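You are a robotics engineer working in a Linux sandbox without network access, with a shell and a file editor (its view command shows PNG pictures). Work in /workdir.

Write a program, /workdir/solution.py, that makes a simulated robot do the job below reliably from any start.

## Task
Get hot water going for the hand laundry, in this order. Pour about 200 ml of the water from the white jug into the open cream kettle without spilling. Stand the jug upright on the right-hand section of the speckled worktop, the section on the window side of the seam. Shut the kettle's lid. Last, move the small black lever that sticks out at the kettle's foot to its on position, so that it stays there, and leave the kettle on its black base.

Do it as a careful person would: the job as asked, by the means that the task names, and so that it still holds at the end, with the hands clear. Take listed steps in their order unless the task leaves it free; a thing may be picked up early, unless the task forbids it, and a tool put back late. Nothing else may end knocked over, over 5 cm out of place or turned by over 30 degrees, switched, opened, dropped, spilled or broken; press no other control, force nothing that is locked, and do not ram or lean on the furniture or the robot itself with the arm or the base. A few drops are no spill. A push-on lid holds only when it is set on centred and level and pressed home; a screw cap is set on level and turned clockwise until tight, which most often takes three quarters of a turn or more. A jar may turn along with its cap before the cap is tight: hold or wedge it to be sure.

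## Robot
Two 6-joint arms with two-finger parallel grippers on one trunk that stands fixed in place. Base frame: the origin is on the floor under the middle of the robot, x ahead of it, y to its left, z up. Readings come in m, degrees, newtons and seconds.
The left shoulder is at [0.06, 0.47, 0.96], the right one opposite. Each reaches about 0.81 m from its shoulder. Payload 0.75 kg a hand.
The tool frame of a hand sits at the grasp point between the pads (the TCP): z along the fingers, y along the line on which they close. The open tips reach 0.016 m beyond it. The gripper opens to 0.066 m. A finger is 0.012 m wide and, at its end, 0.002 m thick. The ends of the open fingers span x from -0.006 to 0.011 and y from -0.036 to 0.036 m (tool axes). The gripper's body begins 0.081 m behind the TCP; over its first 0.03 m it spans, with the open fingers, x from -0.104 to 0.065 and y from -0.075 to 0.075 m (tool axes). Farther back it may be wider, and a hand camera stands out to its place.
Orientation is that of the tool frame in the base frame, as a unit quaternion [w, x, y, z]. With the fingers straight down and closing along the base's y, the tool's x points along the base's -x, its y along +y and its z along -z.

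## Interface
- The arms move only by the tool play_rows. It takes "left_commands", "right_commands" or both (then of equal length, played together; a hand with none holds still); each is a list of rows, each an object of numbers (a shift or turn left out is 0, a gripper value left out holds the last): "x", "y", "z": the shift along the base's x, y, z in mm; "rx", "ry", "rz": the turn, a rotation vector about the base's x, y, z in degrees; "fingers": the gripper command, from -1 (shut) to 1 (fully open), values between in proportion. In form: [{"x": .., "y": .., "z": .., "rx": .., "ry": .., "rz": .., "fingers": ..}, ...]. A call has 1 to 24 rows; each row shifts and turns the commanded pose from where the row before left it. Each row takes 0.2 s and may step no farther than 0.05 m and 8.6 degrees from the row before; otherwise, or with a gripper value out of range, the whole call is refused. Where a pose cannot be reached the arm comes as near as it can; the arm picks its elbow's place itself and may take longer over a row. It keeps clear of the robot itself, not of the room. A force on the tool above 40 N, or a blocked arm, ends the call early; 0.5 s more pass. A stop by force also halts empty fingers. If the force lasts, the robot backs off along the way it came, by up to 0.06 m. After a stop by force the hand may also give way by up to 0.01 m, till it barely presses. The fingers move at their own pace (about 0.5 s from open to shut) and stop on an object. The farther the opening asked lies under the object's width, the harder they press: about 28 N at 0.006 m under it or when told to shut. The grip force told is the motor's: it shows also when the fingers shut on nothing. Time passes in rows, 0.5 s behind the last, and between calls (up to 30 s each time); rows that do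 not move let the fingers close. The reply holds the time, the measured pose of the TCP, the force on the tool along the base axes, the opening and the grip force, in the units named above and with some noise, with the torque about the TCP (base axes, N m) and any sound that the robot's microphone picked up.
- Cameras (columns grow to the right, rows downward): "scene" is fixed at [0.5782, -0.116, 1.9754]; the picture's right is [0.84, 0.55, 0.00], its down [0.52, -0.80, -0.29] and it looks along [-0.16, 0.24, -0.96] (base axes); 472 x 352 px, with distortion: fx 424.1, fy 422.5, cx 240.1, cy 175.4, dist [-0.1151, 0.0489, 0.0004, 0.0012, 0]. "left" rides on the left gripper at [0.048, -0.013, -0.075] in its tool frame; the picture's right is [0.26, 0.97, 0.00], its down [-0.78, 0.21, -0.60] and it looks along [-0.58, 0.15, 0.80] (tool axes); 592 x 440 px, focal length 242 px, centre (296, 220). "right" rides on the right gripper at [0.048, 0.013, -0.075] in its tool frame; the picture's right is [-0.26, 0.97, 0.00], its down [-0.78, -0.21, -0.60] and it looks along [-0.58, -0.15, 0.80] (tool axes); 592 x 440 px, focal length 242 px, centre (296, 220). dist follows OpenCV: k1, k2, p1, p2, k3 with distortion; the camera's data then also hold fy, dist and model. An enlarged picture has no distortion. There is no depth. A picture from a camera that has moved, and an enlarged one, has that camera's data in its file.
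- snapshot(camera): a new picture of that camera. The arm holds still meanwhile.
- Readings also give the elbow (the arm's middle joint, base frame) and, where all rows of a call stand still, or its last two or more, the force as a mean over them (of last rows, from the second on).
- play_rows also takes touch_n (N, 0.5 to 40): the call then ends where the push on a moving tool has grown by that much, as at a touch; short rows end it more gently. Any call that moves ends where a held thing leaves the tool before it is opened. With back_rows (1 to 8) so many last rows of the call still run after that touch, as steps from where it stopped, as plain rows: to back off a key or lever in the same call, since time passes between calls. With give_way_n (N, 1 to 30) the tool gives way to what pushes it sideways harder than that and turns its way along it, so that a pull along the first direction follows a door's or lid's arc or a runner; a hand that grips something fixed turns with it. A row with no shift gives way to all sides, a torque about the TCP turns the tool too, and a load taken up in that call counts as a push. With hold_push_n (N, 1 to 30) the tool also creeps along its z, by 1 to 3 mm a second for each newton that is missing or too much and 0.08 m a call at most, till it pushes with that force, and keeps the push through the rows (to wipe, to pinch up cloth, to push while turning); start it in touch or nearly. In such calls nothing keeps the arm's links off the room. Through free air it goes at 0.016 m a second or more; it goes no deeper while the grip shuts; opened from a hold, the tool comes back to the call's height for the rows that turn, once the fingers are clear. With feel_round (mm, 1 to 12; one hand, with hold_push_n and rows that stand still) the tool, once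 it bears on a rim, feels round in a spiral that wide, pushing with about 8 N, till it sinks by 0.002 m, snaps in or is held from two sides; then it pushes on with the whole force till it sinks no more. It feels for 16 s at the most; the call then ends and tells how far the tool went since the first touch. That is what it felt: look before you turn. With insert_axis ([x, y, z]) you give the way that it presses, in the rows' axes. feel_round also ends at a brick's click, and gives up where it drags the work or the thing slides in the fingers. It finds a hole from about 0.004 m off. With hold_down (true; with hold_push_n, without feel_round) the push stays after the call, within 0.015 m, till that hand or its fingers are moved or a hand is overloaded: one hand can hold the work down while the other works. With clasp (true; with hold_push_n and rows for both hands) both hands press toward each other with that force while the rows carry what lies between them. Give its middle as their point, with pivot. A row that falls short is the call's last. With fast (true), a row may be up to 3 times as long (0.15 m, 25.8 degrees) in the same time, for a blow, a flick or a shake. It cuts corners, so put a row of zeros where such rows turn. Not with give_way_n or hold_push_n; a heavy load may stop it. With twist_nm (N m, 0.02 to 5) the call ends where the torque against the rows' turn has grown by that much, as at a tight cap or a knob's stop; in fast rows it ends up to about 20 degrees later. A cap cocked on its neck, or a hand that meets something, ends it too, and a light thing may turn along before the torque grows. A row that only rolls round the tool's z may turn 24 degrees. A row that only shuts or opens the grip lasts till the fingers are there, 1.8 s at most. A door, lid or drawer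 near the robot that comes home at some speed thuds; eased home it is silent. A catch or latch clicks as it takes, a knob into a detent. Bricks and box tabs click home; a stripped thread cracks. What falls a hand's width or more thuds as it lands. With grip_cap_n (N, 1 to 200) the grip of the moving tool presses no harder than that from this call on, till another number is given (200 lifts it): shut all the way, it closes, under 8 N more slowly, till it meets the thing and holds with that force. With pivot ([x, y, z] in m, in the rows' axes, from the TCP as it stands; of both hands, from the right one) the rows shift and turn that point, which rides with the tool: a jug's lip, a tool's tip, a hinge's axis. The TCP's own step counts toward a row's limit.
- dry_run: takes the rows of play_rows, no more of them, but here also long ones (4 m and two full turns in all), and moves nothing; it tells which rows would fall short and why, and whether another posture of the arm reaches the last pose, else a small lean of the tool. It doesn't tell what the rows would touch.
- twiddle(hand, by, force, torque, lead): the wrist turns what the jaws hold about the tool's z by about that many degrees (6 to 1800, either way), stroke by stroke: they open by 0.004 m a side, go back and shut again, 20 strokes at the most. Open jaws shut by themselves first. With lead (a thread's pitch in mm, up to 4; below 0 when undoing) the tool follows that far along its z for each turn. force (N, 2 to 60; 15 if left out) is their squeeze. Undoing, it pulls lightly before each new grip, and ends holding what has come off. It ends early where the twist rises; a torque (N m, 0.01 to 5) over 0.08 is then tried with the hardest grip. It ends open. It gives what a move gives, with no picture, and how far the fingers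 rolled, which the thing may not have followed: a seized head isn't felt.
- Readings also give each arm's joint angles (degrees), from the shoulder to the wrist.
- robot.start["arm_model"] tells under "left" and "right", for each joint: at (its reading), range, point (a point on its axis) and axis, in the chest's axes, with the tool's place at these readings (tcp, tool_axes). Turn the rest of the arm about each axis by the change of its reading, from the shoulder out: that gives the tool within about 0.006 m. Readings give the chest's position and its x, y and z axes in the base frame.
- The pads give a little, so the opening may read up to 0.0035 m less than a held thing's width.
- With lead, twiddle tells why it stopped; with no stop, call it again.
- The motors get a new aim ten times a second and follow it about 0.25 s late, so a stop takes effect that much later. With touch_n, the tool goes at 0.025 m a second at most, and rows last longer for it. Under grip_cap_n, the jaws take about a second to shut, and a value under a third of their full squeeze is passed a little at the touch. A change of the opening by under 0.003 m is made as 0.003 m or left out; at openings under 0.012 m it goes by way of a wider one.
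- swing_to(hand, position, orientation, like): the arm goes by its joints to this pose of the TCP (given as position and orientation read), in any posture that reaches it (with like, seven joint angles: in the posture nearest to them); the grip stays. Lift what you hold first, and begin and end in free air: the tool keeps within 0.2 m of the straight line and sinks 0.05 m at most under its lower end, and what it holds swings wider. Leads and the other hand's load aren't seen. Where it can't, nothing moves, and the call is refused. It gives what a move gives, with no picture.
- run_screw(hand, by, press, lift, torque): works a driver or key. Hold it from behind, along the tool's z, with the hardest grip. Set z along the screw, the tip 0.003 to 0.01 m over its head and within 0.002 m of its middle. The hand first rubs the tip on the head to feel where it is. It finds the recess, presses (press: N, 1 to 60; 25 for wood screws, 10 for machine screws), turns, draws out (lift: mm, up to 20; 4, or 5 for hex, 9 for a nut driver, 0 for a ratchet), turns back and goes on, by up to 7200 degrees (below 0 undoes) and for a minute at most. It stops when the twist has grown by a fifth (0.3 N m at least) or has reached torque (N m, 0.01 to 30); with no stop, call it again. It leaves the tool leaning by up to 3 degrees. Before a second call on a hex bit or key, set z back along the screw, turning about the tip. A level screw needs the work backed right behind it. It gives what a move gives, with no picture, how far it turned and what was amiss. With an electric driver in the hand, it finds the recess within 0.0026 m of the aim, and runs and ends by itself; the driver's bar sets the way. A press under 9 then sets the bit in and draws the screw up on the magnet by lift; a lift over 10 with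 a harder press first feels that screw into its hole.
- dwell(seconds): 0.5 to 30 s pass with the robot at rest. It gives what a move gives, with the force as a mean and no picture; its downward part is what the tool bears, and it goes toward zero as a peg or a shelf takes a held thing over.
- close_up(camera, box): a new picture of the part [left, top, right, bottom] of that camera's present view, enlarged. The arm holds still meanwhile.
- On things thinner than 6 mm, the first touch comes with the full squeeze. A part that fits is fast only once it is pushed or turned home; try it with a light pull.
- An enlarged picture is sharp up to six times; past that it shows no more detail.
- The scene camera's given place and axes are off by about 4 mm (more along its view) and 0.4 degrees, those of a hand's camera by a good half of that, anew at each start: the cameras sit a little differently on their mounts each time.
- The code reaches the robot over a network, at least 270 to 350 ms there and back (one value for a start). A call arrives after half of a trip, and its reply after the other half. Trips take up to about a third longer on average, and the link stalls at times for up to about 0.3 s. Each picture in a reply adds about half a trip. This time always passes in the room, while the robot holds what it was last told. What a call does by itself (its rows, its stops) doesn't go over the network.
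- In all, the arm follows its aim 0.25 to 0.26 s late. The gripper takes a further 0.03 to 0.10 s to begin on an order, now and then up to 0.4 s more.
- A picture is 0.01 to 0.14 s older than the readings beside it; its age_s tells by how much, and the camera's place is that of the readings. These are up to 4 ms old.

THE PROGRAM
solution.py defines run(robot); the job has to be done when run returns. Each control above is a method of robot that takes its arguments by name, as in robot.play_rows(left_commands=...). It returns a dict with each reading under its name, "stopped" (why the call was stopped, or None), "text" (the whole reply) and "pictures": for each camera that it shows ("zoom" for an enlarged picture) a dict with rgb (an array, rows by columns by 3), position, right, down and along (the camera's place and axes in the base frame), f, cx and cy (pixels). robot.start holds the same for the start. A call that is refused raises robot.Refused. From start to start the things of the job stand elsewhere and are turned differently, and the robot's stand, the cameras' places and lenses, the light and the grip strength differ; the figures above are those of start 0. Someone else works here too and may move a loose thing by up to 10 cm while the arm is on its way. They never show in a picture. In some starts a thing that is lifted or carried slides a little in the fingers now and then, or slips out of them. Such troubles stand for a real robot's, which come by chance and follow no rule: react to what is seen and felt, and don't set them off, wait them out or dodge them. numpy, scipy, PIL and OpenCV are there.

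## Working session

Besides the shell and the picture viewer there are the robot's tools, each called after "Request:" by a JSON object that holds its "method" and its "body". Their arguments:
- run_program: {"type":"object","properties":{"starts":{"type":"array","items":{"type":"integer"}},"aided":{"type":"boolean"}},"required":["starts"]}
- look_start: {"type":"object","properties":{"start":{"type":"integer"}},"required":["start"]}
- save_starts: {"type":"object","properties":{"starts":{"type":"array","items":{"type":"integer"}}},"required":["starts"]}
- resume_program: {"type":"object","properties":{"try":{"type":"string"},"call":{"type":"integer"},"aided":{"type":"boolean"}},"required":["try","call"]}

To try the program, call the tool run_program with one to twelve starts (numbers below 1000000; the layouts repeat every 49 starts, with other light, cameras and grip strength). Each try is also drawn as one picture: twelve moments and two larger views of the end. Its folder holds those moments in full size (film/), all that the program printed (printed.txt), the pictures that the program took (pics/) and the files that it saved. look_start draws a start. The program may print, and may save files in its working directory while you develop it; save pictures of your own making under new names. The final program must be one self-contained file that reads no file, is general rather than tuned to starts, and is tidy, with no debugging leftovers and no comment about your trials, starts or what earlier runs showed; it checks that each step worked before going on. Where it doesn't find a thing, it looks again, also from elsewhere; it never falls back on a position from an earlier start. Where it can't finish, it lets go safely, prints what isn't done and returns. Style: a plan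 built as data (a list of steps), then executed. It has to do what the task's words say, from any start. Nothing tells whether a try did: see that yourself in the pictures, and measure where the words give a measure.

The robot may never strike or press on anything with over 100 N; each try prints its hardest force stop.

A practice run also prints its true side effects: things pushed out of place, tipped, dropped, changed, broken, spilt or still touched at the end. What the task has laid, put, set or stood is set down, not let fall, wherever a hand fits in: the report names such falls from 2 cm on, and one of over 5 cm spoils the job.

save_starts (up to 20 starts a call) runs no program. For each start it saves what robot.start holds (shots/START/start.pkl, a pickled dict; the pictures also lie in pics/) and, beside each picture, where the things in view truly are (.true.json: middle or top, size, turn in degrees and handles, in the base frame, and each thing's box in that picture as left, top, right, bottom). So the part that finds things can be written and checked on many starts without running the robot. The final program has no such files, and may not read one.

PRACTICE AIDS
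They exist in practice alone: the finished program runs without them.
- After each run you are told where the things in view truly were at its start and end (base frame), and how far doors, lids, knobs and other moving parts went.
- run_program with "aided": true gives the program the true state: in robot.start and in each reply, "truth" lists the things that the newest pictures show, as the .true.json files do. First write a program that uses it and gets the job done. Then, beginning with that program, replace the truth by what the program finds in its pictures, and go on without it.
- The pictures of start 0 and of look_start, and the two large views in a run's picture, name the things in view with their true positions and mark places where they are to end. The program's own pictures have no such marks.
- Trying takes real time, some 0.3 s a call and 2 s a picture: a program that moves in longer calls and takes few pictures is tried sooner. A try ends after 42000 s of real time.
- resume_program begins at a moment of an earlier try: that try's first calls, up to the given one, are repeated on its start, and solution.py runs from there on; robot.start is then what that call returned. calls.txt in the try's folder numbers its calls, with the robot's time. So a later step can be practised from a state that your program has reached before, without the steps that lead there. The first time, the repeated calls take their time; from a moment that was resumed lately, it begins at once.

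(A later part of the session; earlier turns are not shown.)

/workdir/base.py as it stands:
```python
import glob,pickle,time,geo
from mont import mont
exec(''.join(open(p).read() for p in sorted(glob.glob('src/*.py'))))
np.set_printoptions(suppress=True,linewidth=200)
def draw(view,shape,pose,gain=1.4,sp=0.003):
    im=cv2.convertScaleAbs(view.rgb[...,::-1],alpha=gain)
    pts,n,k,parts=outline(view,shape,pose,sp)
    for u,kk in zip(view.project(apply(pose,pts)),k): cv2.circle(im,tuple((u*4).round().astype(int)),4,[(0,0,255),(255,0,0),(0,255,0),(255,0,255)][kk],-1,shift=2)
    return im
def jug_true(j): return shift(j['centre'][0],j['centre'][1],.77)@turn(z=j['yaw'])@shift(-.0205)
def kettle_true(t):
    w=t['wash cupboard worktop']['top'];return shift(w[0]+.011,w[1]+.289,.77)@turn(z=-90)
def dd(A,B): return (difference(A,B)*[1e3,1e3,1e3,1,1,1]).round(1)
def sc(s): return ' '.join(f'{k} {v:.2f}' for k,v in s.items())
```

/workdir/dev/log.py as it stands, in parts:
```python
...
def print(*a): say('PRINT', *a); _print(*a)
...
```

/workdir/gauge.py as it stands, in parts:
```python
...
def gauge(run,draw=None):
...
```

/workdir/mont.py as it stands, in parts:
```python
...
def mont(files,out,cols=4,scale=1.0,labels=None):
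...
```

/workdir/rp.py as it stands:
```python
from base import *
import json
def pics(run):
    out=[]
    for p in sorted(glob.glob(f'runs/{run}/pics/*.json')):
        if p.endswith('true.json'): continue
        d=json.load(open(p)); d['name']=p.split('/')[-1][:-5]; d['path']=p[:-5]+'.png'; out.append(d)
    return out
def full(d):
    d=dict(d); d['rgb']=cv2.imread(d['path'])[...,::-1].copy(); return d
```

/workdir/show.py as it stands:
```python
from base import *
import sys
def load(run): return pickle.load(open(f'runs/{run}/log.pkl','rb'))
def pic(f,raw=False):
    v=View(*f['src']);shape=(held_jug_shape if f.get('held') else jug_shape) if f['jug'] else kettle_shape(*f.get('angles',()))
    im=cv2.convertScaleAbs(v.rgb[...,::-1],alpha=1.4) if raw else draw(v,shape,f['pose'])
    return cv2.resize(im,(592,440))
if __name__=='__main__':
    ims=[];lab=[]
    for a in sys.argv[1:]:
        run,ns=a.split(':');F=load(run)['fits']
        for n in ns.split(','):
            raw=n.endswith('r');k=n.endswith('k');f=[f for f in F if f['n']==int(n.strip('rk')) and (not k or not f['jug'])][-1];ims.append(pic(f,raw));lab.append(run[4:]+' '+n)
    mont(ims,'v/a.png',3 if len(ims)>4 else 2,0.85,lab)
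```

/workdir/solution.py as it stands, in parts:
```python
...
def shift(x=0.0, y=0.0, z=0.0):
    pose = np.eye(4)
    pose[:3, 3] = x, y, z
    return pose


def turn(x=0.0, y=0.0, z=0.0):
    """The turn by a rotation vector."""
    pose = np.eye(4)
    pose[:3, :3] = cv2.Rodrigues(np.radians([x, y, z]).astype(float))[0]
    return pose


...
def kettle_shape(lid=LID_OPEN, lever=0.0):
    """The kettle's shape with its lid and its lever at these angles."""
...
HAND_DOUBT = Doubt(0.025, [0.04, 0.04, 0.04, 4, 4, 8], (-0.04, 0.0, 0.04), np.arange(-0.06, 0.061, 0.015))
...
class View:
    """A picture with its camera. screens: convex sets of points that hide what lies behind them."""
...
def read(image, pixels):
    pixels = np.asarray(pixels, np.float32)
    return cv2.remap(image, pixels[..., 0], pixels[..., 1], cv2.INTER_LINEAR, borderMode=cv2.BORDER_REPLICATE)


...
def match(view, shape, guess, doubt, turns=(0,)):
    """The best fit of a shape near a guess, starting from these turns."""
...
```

Request:
{"method": "run_program", "body": {"starts": [1987,2037,2088,40,41,42,43,44,45,46,47,48]}}

```text
start 1987: the program ran to its end; ended at 331 s after 135 calls; force stops 0; side effects: none; picture: runs/030_start1987/film.png
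truly, at the start (base frame, m): white jug middle [0.446, 0.012, 0.843], turned 71.0 degrees; kettle middle [0.57, 0.246, 0.884], turned -90.0 degrees; wash cupboard worktop top [0.559, -0.012, 0.77], turned -90.0 degrees; kettle lid middle [0.571, 0.224, 1.042], turned to 81.8 degrees (shut 0.0, open 82.0); kettle switch middle [0.473, 0.222, 0.808], turned to 0.0 degrees (shut 0.0, open 14.0)
truly, at the end (base frame, m): white jug middle [0.43, 0.007, 0.843], turned 100.0 degrees; kettle middle [0.57, 0.246, 0.884], turned -90.0 degrees; wash cupboard worktop top [0.559, -0.012, 0.77], turned -90.0 degrees; kettle lid middle [0.571, 0.274, 0.985], turned to -0.0 degrees (shut 0.0, open 82.0); kettle switch middle [0.475, 0.222, 0.799], turned to 14.0 degrees (shut 0.0, open 14.0)
truly, parts that move: kettle lid turns from 0 (shut) to 82 (open) degrees: 81.8 at the start, -0 to 81.8 on the way, -0 at the end; kettle switch turns from 0 (shut) to 14 (open) degrees: 0 at the start, 0 to 14 on the way, 14 at the end; wash cupboard drawer slides from 0 (shut) to 415 (open) mm: 0 at the start, 0 to 0 on the way, 0 at the end; shower gel bottle flip lid turns from 0 (shut) to 150 (open) degrees: -0 at the start, -0 to -0 on the way, -0 at the end; spray bottle trigger turns from 0 (shut) to 20 (open) degrees: -0 at the start, -0 to -0 on the way, -0 at the end; top drawer unit drawer slides from 0 (shut) to 415 (open) mm: 0 at the start, 0 to 0 on the way, 0 at the end
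Done: 201 ml poured, jug stood down, lid shut, kettle on.

start 2037: the program ran to its end; ended at 326 s after 134 calls; force stops 0; side effects: none; picture: runs/030_start2037/film.png
truly, at the start (base frame, m): white jug middle [0.504, -0.032, 0.843], turned 77.0 degrees; kettle middle [0.52, 0.196, 0.884], turned -90.0 degrees; wash cupboard worktop top [0.509, -0.062, 0.77], turned -90.0 degrees; kettle lid middle [0.521, 0.174, 1.042], turned to 81.8 degrees (shut 0.0, open 82.0); kettle switch middle [0.423, 0.172, 0.808], turned to 0.0 degrees (shut 0.0, open 14.0)
truly, at the end (base frame, m): white jug middle [0.413, -0.038, 0.843], turned 100.0 degrees; kettle middle [0.52, 0.196, 0.884], turned -90.0 degrees; wash cupboard worktop top [0.509, -0.062, 0.77], turned -90.0 degrees; kettle lid middle [0.521, 0.224, 0.985], turned to -0.0 degrees (shut 0.0, open 82.0); kettle switch middle [0.425, 0.173, 0.799], turned to 14.0 degrees (shut 0.0, open 14.0); spray bottle trigger middle [0.677, 0.474, 0.995], turned to -0.0 degrees (shut 0.0, open 20.0); soap dish middle [0.348, 0.745, 0.812], turned -90.0 degrees; lid middle [0.7, 0.56, 0.971], turned -90.0 degrees
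truly, parts that move: kettle lid turns from 0 (shut) to 82 (open) degrees: 81.8 at the start, -0 to 81.8 on the way, -0 at the end; kettle switch turns from 0 (shut) to 14 (open) degrees: 0 at the start, 0 to 14 on the way, 14 at the end; spray bottle trigger turns from 0 (shut) to 20 (open) degrees: -0 at the start, -0 to -0 on the way, -0 at the end; shampoo bottle flip lid turns from 0 (shut) to 150 (open) degrees: -0 at the start, -0 to -0 on the way, -0 at the end; shower gel bottle flip lid turns from 0 (shut) to 150 (open) degrees: -0 at the start, -0 to -0 on the way, -0 at the end; wash cupboard drawer slides from 0 (shut) to 415 (open) mm: 0 at the start, 0 to 0 on the way, 0 at the end; top drawer unit drawer slides from 0 (shut) to 415 (open) mm: 0 at the start, 0 to 0 on the way, 0 at the end
Done: 203 ml poured, jug stood down, lid shut, kettle on.

start 2088: the program ran to its end; ended at 343 s after 140 calls; force stops 0; side effects: none; picture: runs/030_start2088/film.png
truly, at the start (base frame, m): white jug middle [0.321, 0.097, 0.843], turned 21.0 degrees; kettle middle [0.52, 0.246, 0.884], turned -90.0 degrees; wash cupboard worktop top [0.509, -0.012, 0.77], turned -90.0 degrees; kettle lid middle [0.521, 0.224, 1.042], turned to 81.8 degrees (shut 0.0, open 82.0); kettle switch middle [0.423, 0.222, 0.808], turned to 0.0 degrees (shut 0.0, open 14.0)
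truly, at the end (base frame, m): white jug middle [0.438, 0.018, 0.843], turned 104.0 degrees; kettle middle [0.52, 0.246, 0.884], turned -90.0 degrees; kettle lid middle [0.521, 0.274, 0.985], turned to -0.0 degrees (shut 0.0, open 82.0); kettle switch middle [0.425, 0.222, 0.799], turned to 14.0 degrees (shut 0.0, open 14.0); spray bottle trigger middle [0.677, 0.524, 0.995], turned to -0.0 degrees (shut 0.0, open 20.0)
truly, parts that move: kettle lid turns from 0 (shut) to 82 (open) degrees: 81.8 at the start, -0 to 81.8 on the way, -0 at the end; kettle switch turns from 0 (shut) to 14 (open) degrees: 0 at the start, 0 to 14 on the way, 14 at the end; spray bottle trigger turns from 0 (shut) to 20 (open) degrees: -0 at the start, -0 to -0 on the way, -0 at the end; wash cupboard drawer slides from 0 (shut) to 415 (open) mm: 0 at the start, 0 to 0 on the way, 0 at the end; top drawer unit drawer slides from 0 (shut) to 415 (open) mm: 0 at the start, 0 to 0 on the way, 0 at the end; shampoo bottle flip lid turns from 0 (shut) to 150 (open) degrees: -0 at the start, -0 to -0 on the way, -0 at the end; shower gel bottle flip lid turns from 0 (shut) to 150 (open) degrees: -0 at the start, -0 to -0 on the way, -0 at the end
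Done: 208 ml poured, jug stood down, lid shut, kettle on.

start 40: the program ran to its end; ended at 261 s after 98 calls; force stops 0; side effects: none; picture: runs/030_start40/film.png
truly, at the start (base frame, m): white jug middle [0.548, 0.03, 0.843], turned 94.0 degrees; kettle middle [0.57, 0.246, 0.884], turned -90.0 degrees; wash cupboard worktop top [0.559, -0.012, 0.77], turned -90.0 degrees; kettle lid middle [0.571, 0.224, 1.042], turned to 81.8 degrees (shut 0.0, open 82.0); kettle switch middle [0.473, 0.222, 0.808], turned to 0.0 degrees (shut 0.0, open 14.0)
truly, at the end (base frame, m): white jug middle [0.426, 0.008, 0.843], turned 98.0 degrees; kettle middle [0.57, 0.246, 0.884], turned -90.0 degrees; wash cupboard worktop top [0.559, -0.012, 0.77], turned -90.0 degrees; kettle lid middle [0.571, 0.274, 0.985], turned to -0.0 degrees (shut 0.0, open 82.0); kettle switch middle [0.475, 0.222, 0.799], turned to 14.0 degrees (shut 0.0, open 14.0)
truly, parts that move: kettle lid turns from 0 (shut) to 82 (open) degrees: 81.8 at the start, -0 to 81.8 on the way, -0 at the end; kettle switch turns from 0 (shut) to 14 (open) degrees: 0 at the start, 0 to 14 on the way, 14 at the end; shampoo bottle flip lid turns from 0 (shut) to 150 (open) degrees: -0 at the start, -0 to -0 on the way, -0 at the end; shower gel bottle flip lid turns from 0 (shut) to 150 (open) degrees: -0 at the start, -0 to -0 on the way, -0 at the end; wash cupboard drawer slides from 0 (shut) to 415 (open) mm: 0 at the start, 0 to 0 on the way, 0 at the end; spray bottle trigger turns from 0 (shut) to 20 (open) degrees: -0 at the start, -0 to -0 on the way, -0 at the end; top drawer unit drawer slides from 0 (shut) to 415 (open) mm: 0 at the start, 0 to 0 on the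 way, 0 at the end
Done: 187 ml poured, jug stood down, lid shut, kettle on.

start 41: the program ran to its end; ended at 260 s after 98 calls; force stops 0; side effects: none; picture: runs/030_start41/film.png
truly, at the start (base frame, m): white jug middle [0.393, 0.064, 0.843], turned 101.0 degrees; kettle middle [0.57, 0.196, 0.884], turned -90.0 degrees; wash cupboard worktop top [0.559, -0.062, 0.77], turned -90.0 degrees; kettle lid middle [0.571, 0.174, 1.042], turned to 81.8 degrees (shut 0.0, open 82.0); kettle switch middle [0.473, 0.172, 0.808], turned to 0.0 degrees (shut 0.0, open 14.0)
truly, at the end (base frame, m): white jug middle [0.42, -0.04, 0.843], turned 97.0 degrees; kettle middle [0.57, 0.196, 0.884], turned -90.0 degrees; wash cupboard worktop top [0.559, -0.062, 0.77], turned -90.0 degrees; kettle lid middle [0.571, 0.224, 0.985], turned to -0.0 degrees (shut 0.0, open 82.0); kettle switch middle [0.474, 0.173, 0.799], turned to 14.0 degrees (shut 0.0, open 14.0); bar of soap middle [0.398, 0.745, 0.824], turned -90.0 degrees
truly, parts that move: kettle lid turns from 0 (shut) to 82 (open) degrees: 81.8 at the start, -0 to 81.8 on the way, -0 at the end; kettle switch turns from 0 (shut) to 14 (open) degrees: 0 at the start, 0 to 14 on the way, 14 at the end; wash cupboard drawer slides from 0 (shut) to 415 (open) mm: 0 at the start, 0 to 0 on the way, 0 at the end; shampoo bottle flip lid turns from 0 (shut) to 150 (open) degrees: -0 at the start, -0 to -0 on the way, -0 at the end; top drawer unit drawer slides from 0 (shut) to 415 (open) mm: 0 at the start, 0 to 0 on the way, 0 at the end; spray bottle trigger turns from 0 (shut) to 20 (open) degrees: -0 at the start, -0 to -0 on the way, -0 at the end; shower gel bottle flip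 lid turns from 0 (shut) to 150 (open) degrees: -0 at the start, -0 to -0 on the way, -0 at the end; second drawer unit drawer slides from 0 (shut) to 415 (open) mm: 0 at the start, 0 to 0 on the way, 0 at the end
Done: 191 ml poured, jug stood down, lid shut, kettle on.

start 42: the program ran to its end; ended at 320 s after 132 calls; force stops 0; side effects: none; picture: runs/030_start42/film.png
truly, at the start (base frame, m): white jug middle [0.398, -0.052, 0.843], turned 67.0 degrees; kettle middle [0.57, 0.196, 0.884], turned -90.0 degrees; wash cupboard worktop top [0.559, -0.062, 0.77], turned -90.0 degrees; kettle lid middle [0.571, 0.174, 1.042], turned to 81.8 degrees (shut 0.0, open 82.0); kettle switch middle [0.473, 0.172, 0.808], turned to 0.0 degrees (shut 0.0, open 14.0)
truly, at the end (base frame, m): white jug middle [0.427, -0.043, 0.843], turned 107.0 degrees; kettle middle [0.57, 0.196, 0.884], turned -90.0 degrees; wash cupboard worktop top [0.559, -0.062, 0.77], turned -90.0 degrees; kettle lid middle [0.571, 0.224, 0.985], turned to -0.0 degrees (shut 0.0, open 82.0); kettle switch middle [0.475, 0.173, 0.799], turned to 14.0 degrees (shut 0.0, open 14.0)
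truly, parts that move: kettle lid turns from 0 (shut) to 82 (open) degrees: 81.8 at the start, -0 to 81.8 on the way, -0 at the end; kettle switch turns from 0 (shut) to 14 (open) degrees: 0 at the start, 0 to 14 on the way, 14 at the end; shampoo bottle flip lid turns from 0 (shut) to 150 (open) degrees: -0 at the start, -0 to -0 on the way, -0 at the end; wash cupboard drawer slides from 0 (shut) to 415 (open) mm: 0 at the start, 0 to 0 on the way, 0 at the end; shower gel bottle flip lid turns from 0 (shut) to 150 (open) degrees: -0 at the start, -0 to -0 on the way, -0 at the end; spray bottle trigger turns from 0 (shut) to 20 (open) degrees: -0 at the start, -0 to -0 on the way, -0 at the end; top drawer unit drawer slides from 0 (shut) to 415 (open) mm: 0 at the start, 0 to 0 on the way, 0 at the end; second drawer unit drawer slides from 0 (shut) to 415 (open) mm: 0 at the start, 0 to 0 on the way, 0 at the end
Done: 208 ml poured, jug stood down, lid shut, kettle on.

start 43: the program ran to its end; ended at 311 s after 130 calls; force stops 0; side effects: none; picture: runs/030_start43/film.png
truly, at the start (base frame, m): white jug middle [0.453, -0.058, 0.843], turned 93.0 degrees; kettle middle [0.57, 0.196, 0.884], turned -90.0 degrees; wash cupboard worktop top [0.559, -0.062, 0.77], turned -90.0 degrees; kettle lid middle [0.571, 0.174, 1.042], turned to 81.8 degrees (shut 0.0, open 82.0); kettle switch middle [0.473, 0.172, 0.808], turned to 0.0 degrees (shut 0.0, open 14.0)
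truly, at the end (base frame, m): white jug middle [0.437, -0.042, 0.843], turned 100.0 degrees; kettle middle [0.57, 0.196, 0.884], turned -90.0 degrees; wash cupboard worktop top [0.559, -0.062, 0.77], turned -90.0 degrees; kettle lid middle [0.571, 0.224, 0.985], turned to -0.0 degrees (shut 0.0, open 82.0); kettle switch middle [0.475, 0.173, 0.799], turned to 14.0 degrees (shut 0.0, open 14.0); bar of soap middle [0.398, 0.745, 0.824], turned -90.0 degrees
truly, parts that move: kettle lid turns from 0 (shut) to 82 (open) degrees: 81.8 at the start, -0 to 81.8 on the way, -0 at the end; kettle switch turns from 0 (shut) to 14 (open) degrees: 0 at the start, 0 to 14 on the way, 14 at the end; shower gel bottle flip lid turns from 0 (shut) to 150 (open) degrees: -0 at the start, -0 to -0 on the way, -0 at the end; wash cupboard drawer slides from 0 (shut) to 415 (open) mm: 0 at the start, 0 to 0 on the way, 0 at the end; spray bottle trigger turns from 0 (shut) to 20 (open) degrees: -0 at the start, -0 to -0 on the way, -0 at the end; top drawer unit drawer slides from 0 (shut) to 415 (open) mm: 0 at the start, 0 to 0 on the way, 0 at the end
Done: 198 ml poured, jug stood down, lid shut, kettle on.

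start 44: the program ran to its end; ended at 355 s after 141 calls; force stops 0; side effects: none; picture: runs/030_start44/film.png
truly, at the start (base frame, m): white jug middle [0.33, -0.027, 0.843], turned 163.0 degrees; kettle middle [0.52, 0.246, 0.884], turned -90.0 degrees; wash cupboard worktop top [0.509, -0.012, 0.77], turned -90.0 degrees; kettle lid middle [0.521, 0.224, 1.042], turned to 81.8 degrees (shut 0.0, open 82.0); kettle switch middle [0.423, 0.222, 0.808], turned to 0.0 degrees (shut 0.0, open 14.0)
truly, at the end (base frame, m): white jug middle [0.444, 0.014, 0.843], turned 102.0 degrees; kettle middle [0.52, 0.246, 0.884], turned -90.0 degrees; wash cupboard worktop top [0.509, -0.012, 0.77], turned -90.0 degrees; kettle lid middle [0.521, 0.274, 0.985], turned to -0.0 degrees (shut 0.0, open 82.0); kettle switch middle [0.425, 0.222, 0.799], turned to 14.0 degrees (shut 0.0, open 14.0); spray bottle trigger middle [0.677, 0.524, 0.995], turned to -0.0 degrees (shut 0.0, open 20.0)
truly, parts that move: kettle lid turns from 0 (shut) to 82 (open) degrees: 81.8 at the start, -0 to 81.8 on the way, -0 at the end; kettle switch turns from 0 (shut) to 14 (open) degrees: 0 at the start, 0 to 14 on the way, 14 at the end; spray bottle trigger turns from 0 (shut) to 20 (open) degrees: -0 at the start, -0 to -0 on the way, -0 at the end; wash cupboard drawer slides from 0 (shut) to 415 (open) mm: 0 at the start, 0 to 0 on the way, 0 at the end; shampoo bottle flip lid turns from 0 (shut) to 150 (open) degrees: -0 at the start, -0 to -0 on the way, -0 at the end; shower gel bottle flip lid turns from 0 (shut) to 150 (open) degrees: -0 at the start, -0 to -0 on the way, -0 at the end; top drawer unit drawer slides from 0 (shut) to 415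 (open) mm: 0 at the start, 0 to 0 on the way, 0 at the end
Done: 196 ml poured, jug stood down, lid shut, kettle on.

start 45: the program ran to its end; ended at 313 s after 129 calls; force stops 0; side effects: none; picture: runs/030_start45/film.png
truly, at the start (base frame, m): white jug middle [0.454, -0.051, 0.843], turned 170.0 degrees; kettle middle [0.57, 0.196, 0.884], turned -90.0 degrees; kettle lid middle [0.571, 0.174, 1.042], turned to 81.8 degrees (shut 0.0, open 82.0); kettle switch middle [0.473, 0.172, 0.808], turned to 0.0 degrees (shut 0.0, open 14.0)
truly, at the end (base frame, m): white jug middle [0.417, -0.042, 0.843], turned 98.0 degrees; kettle middle [0.57, 0.196, 0.884], turned -90.0 degrees; wash cupboard worktop top [0.559, -0.062, 0.77], turned -90.0 degrees; kettle lid middle [0.571, 0.224, 0.985], turned to -0.0 degrees (shut 0.0, open 82.0); kettle switch middle [0.474, 0.173, 0.799], turned to 14.0 degrees (shut 0.0, open 14.0)
truly, parts that move: kettle lid turns from 0 (shut) to 82 (open) degrees: 81.8 at the start, -0 to 81.8 on the way, -0 at the end; kettle switch turns from 0 (shut) to 14 (open) degrees: 0 at the start, 0 to 14 on the way, 14 at the end; shampoo bottle flip lid turns from 0 (shut) to 150 (open) degrees: -0 at the start, -0 to -0 on the way, -0 at the end; shower gel bottle flip lid turns from 0 (shut) to 150 (open) degrees: -0 at the start, -0 to -0 on the way, -0 at the end; wash cupboard drawer slides from 0 (shut) to 415 (open) mm: 0 at the start, 0 to 0 on the way, 0 at the end; top drawer unit drawer slides from 0 (shut) to 415 (open) mm: 0 at the start, 0 to 0 on the way, 0 at the end; spray bottle trigger turns from 0 (shut) to 20 (open) degrees: -0 at the start, -0 to -0 on the way, -0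 at the end
Done: 199 ml poured, jug stood down, lid shut, kettle on.

start 46: the program ran to its end; ended at 391 s after 164 calls; force stops 0; side effects: none; picture: runs/030_start46/film.png
truly, at the start (base frame, m): white jug middle [0.321, 0.057, 0.843], turned -81.0 degrees; kettle middle [0.52, 0.246, 0.884], turned -90.0 degrees; wash cupboard worktop top [0.509, -0.012, 0.77], turned -90.0 degrees; kettle lid middle [0.521, 0.224, 1.042], turned to 81.8 degrees (shut 0.0, open 82.0); kettle switch middle [0.423, 0.222, 0.808], turned to 0.0 degrees (shut 0.0, open 14.0)
truly, at the end (base frame, m): white jug middle [0.434, 0.015, 0.843], turned 104.0 degrees; kettle middle [0.52, 0.246, 0.884], turned -90.0 degrees; wash cupboard worktop top [0.509, -0.012, 0.77], turned -90.0 degrees; kettle lid middle [0.521, 0.274, 0.985], turned to -0.0 degrees (shut 0.0, open 82.0); kettle switch middle [0.425, 0.222, 0.799], turned to 14.0 degrees (shut 0.0, open 14.0); spray bottle trigger middle [0.677, 0.524, 0.995], turned to -0.0 degrees (shut 0.0, open 20.0)
truly, parts that move: kettle lid turns from 0 (shut) to 82 (open) degrees: 81.8 at the start, -0 to 81.8 on the way, -0 at the end; kettle switch turns from 0 (shut) to 14 (open) degrees: 0 at the start, 0 to 14 on the way, 14 at the end; spray bottle trigger turns from 0 (shut) to 20 (open) degrees: -0 at the start, -0 to -0 on the way, -0 at the end; wash cupboard drawer slides from 0 (shut) to 415 (open) mm: 0 at the start, 0 to 0 on the way, 0 at the end; shampoo bottle flip lid turns from 0 (shut) to 150 (open) degrees: -0 at the start, -0 to -0 on the way, -0 at the end; shower gel bottle flip lid turns from 0 (shut) to 150 (open) degrees: -0 at the start, -0 to -0 on the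 way, -0 at the end; top drawer unit drawer slides from 0 (shut) to 415 (open) mm: 0 at the start, 0 to 0 on the way, 0 at the end; second drawer unit drawer slides from 0 (shut) to 415 (open) mm: 0 at the start, 0 to 0 on the way, 0 at the end
Done: 206 ml poured, jug stood down, lid shut, kettle on.

start 47: the program ran to its end; ended at 360 s after 159 calls; force stops 0; side effects: none; picture: runs/030_start47/film.png
truly, at the start (base frame, m): white jug middle [0.53, -0.033, 0.843], turned -109.0 degrees; kettle middle [0.57, 0.196, 0.884], turned -90.0 degrees; wash cupboard worktop top [0.559, -0.062, 0.77], turned -90.0 degrees; kettle lid middle [0.571, 0.174, 1.042], turned to 81.8 degrees (shut 0.0, open 82.0); kettle switch middle [0.473, 0.172, 0.808], turned to 0.0 degrees (shut 0.0, open 14.0)
truly, at the end (base frame, m): white jug middle [0.436, -0.034, 0.843], turned 103.0 degrees; kettle middle [0.57, 0.196, 0.884], turned -90.0 degrees; wash cupboard worktop top [0.559, -0.062, 0.77], turned -90.0 degrees; kettle lid middle [0.571, 0.224, 0.985], turned to -0.0 degrees (shut 0.0, open 82.0); kettle switch middle [0.475, 0.173, 0.799], turned to 14.0 degrees (shut 0.0, open 14.0); bar of soap middle [0.398, 0.745, 0.824], turned -90.0 degrees
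truly, parts that move: kettle lid turns from 0 (shut) to 82 (open) degrees: 81.8 at the start, -0 to 81.8 on the way, -0 at the end; kettle switch turns from 0 (shut) to 14 (open) degrees: 0 at the start, 0 to 14 on the way, 14 at the end; shampoo bottle flip lid turns from 0 (shut) to 150 (open) degrees: -0 at the start, -0 to -0 on the way, -0 at the end; shower gel bottle flip lid turns from 0 (shut) to 150 (open) degrees: -0 at the start, -0 to -0 on the way, -0 at the end; wash cupboard drawer slides from 0 (shut) to 415 (open) mm: 0 at the start, 0 to 0 on the way, 0 at the end; top drawer unit drawer slides from 0 (shut) to 415 (open) mm: 0 at the start, 0 to 0 on the way, 0 at the end; spray bottle trigger turns from 0 (shut) to 20 (open) degrees: -0 at the start, -0 to -0 on the way, -0 at the end
Done: 198 ml poured, jug stood down, lid shut, kettle on.

start 48: the program ran to its end; ended at 323 s after 134 calls; force stops 0; side effects: none; picture: runs/030_start48/film.png
truly, at the start (base frame, m): white jug middle [0.399, 0.01, 0.843], turned -118.0 degrees; kettle middle [0.52, 0.246, 0.884], turned -90.0 degrees; wash cupboard worktop top [0.509, -0.012, 0.77], turned -90.0 degrees; kettle lid middle [0.521, 0.224, 1.042], turned to 81.8 degrees (shut 0.0, open 82.0); kettle switch middle [0.423, 0.222, 0.808], turned to 0.0 degrees (shut 0.0, open 14.0); body butter jar middle [0.69, 0.28, 1.395], turned -90.0 degrees; mug middle [0.68, 0.41, 1.417], turned -115.0 degrees
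truly, at the end (base frame, m): white jug middle [0.413, 0.012, 0.843], turned 103.0 degrees; kettle middle [0.52, 0.246, 0.884], turned -90.0 degrees; wash cupboard worktop top [0.509, -0.012, 0.77], turned -90.0 degrees; kettle lid middle [0.521, 0.274, 0.985], turned to -0.0 degrees (shut 0.0, open 82.0); kettle switch middle [0.424, 0.222, 0.799], turned to 14.0 degrees (shut 0.0, open 14.0); spray bottle trigger middle [0.677, 0.524, 0.995], turned to -0.0 degrees (shut 0.0, open 20.0)
truly, parts that move: kettle lid turns from 0 (shut) to 82 (open) degrees: 81.8 at the start, -0 to 81.8 on the way, -0 at the end; kettle switch turns from 0 (shut) to 14 (open) degrees: 0 at the start, 0 to 14 on the way, 14 at the end; spray bottle trigger turns from 0 (shut) to 20 (open) degrees: -0 at the start, -0 to -0 on the way, -0 at the end; shampoo bottle flip lid turns from 0 (shut) to 150 (open) degrees: -0 at the start, -0 to -0 on the way, -0 at the end; wash cupboard drawer slides from 0 (shut) to 415 (open) mm: 0 at the start, 0 to 0 on the way, 0 at the end; top drawer unit drawer slides from 0 (shut) to 415 (open) mm: 0 at the start, 0 to 0 on the way, 0 at the end
Done: 208 ml poured, jug stood down, lid shut, kettle on.
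```

```bash
cd /workdir; cat > t49.py <<'EOF'
from rp import *
import gauge as G
KS={1987:(.57,.277),2037:(.52,.227),2088:(.52,.277),40:(.57,.277),41:(.57,.227),42:(.57,.227),43:(.57,.227),44:(.52,.277),45:(.57,.227),46:(.52,.277),47:(.57,.227),48:(.52,.277)}
ims=[];lab=[];ends=[]
for s,k in KS.items():
    run=f'030_start{s}';K=shift(*k,.77)@turn(z=-90);fits=[]
    for i,d in enumerate(pics(run)[-2:]):
        p=full(d);P,S=match(View(p),kettle_shape(0,14*i),K,HAND_DOUBT);fits.append(dict(n=i,jug=False,shares=S,src=(p,[]),pose=P))
    G.load=lambda r:dict(fits=fits)
    g=G.gauge(run,ims);lab+=[s]*len(g)
    print(s,g,'added',[x[1]-443 for x in g],open(f'runs/{run}/printed.txt').read().strip()[:20],flush=True)
    ends.append(cv2.imread(f'runs/{run}/film.png')[400:600,985:1255])
mont(ims,'v/a.png',12,0.7,lab);mont(ends,'v/b.png',4,1.45,list(KS))
EOF
python t49.py; md5sum solution.py runs/030_start48/solution.py
```

```text
1987 [(33.7, 649), (34.3, 642)] added [206, 199] Done: 201 ml poured,
2037 [(33.9, 650), (34.0, 645)] added [207, 202] Done: 203 ml poured,
2088 [(33.8, 658), (33.8, 657)] added [215, 214] Done: 208 ml poured,
40 [(34.4, 633), (34.3, 635)] added [190, 192] Done: 187 ml poured,
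41 [(34.3, 635), (34.1, 636)] added [192, 193] Done: 191 ml poured,
42 [(33.8, 646), (33.8, 648)] added [203, 205] Done: 208 ml poured,
43 [(34.4, 639), (33.8, 642)] added [196, 199] Done: 198 ml poured,
44 [(34.3, 637), (34.1, 639)] added [194, 196] Done: 196 ml poured,
45 [(33.8, 648), (34.2, 646)] added [205, 203] Done: 199 ml poured,
46 [(34.2, 653), (34.1, 650)] added [210, 207] Done: 206 ml poured,
47 [(34.3, 639), (34.1, 637)] added [196, 194] Done: 198 ml poured,
48 [(33.7, 655), (33.7, 657)] added [212, 214] Done: 208 ml poured,
d253916554ab1a7aa8eeb1e380c4c0b5  solution.py
d253916554ab1a7aa8eeb1e380c4c0b5  runs/030_start48/solution.py
```

View /workdir/v/a.png

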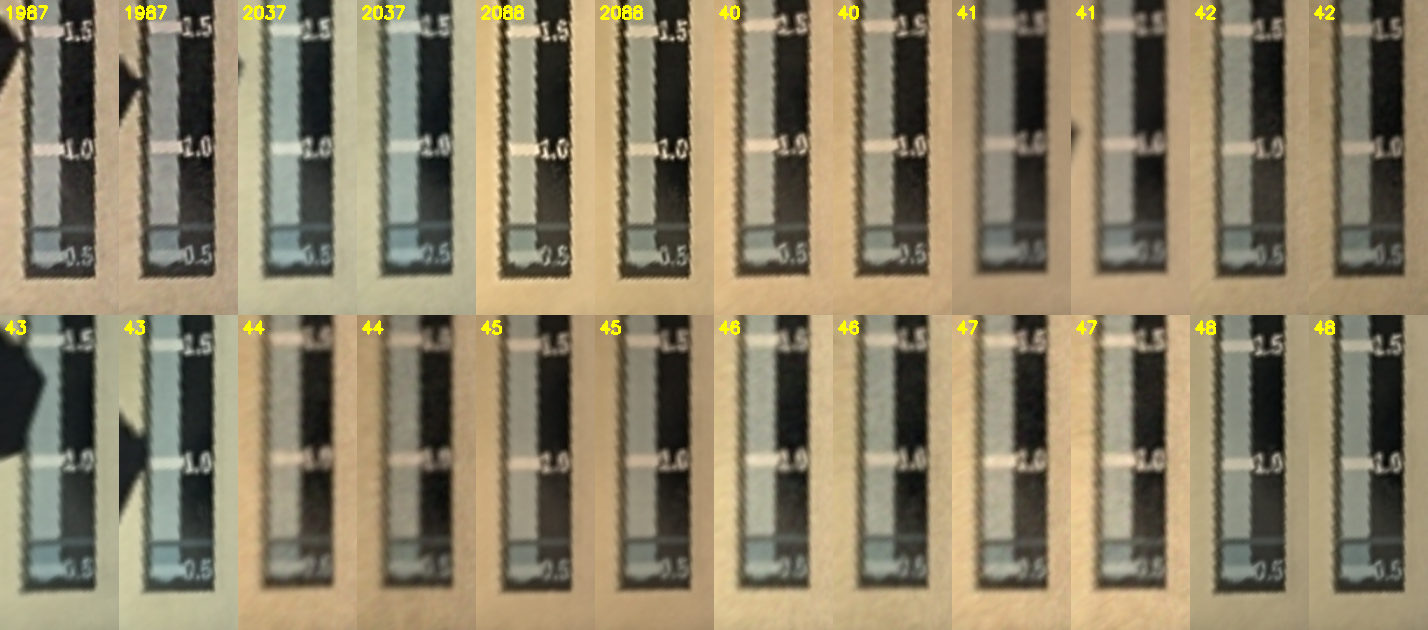

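View /workdir/v/b.png

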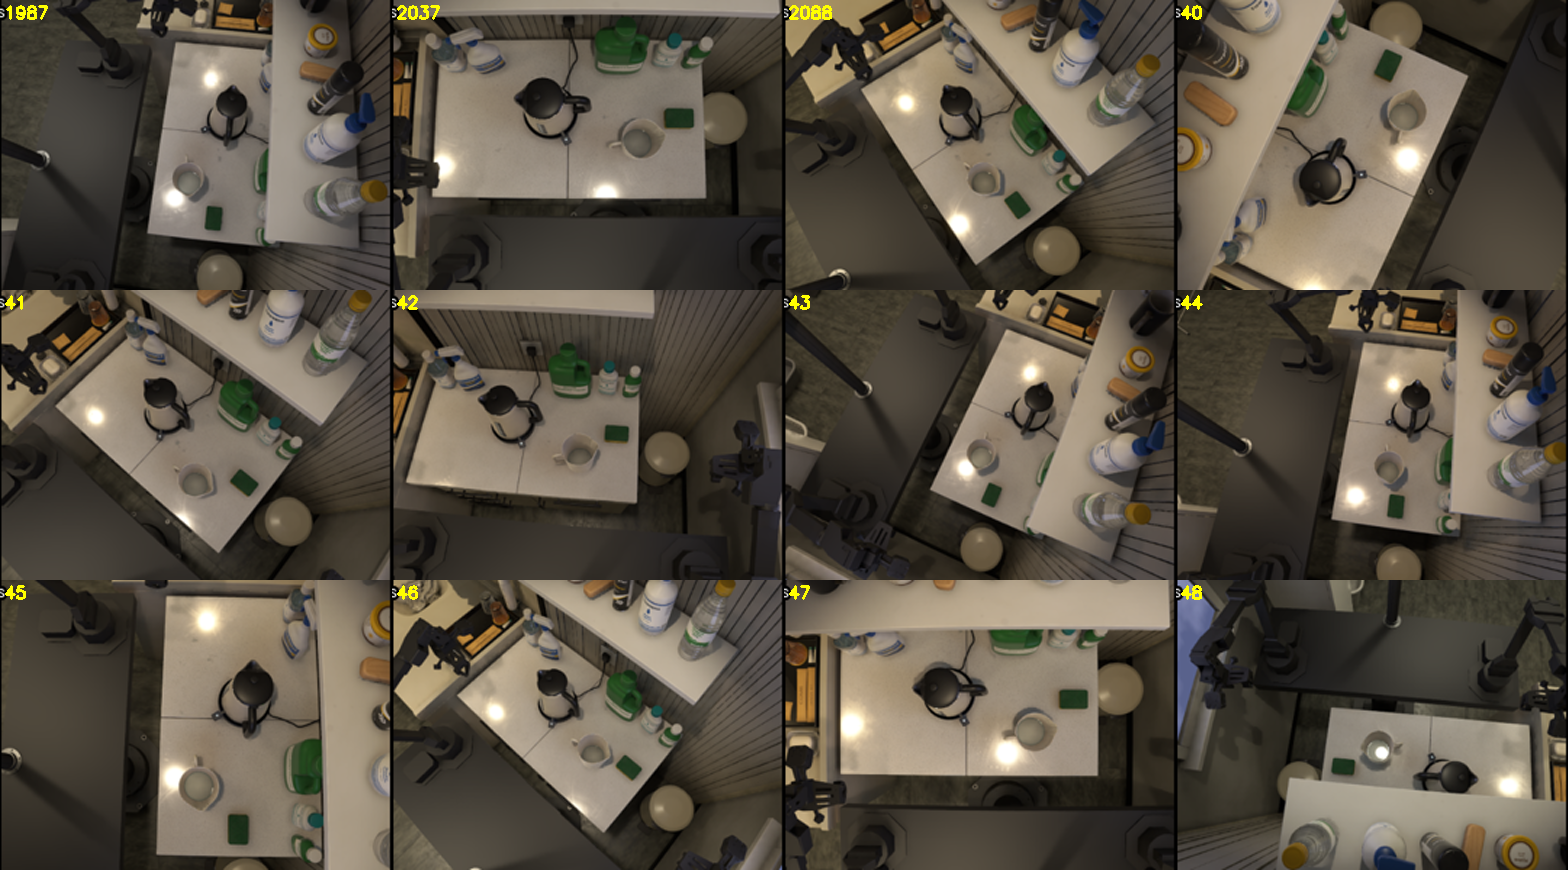

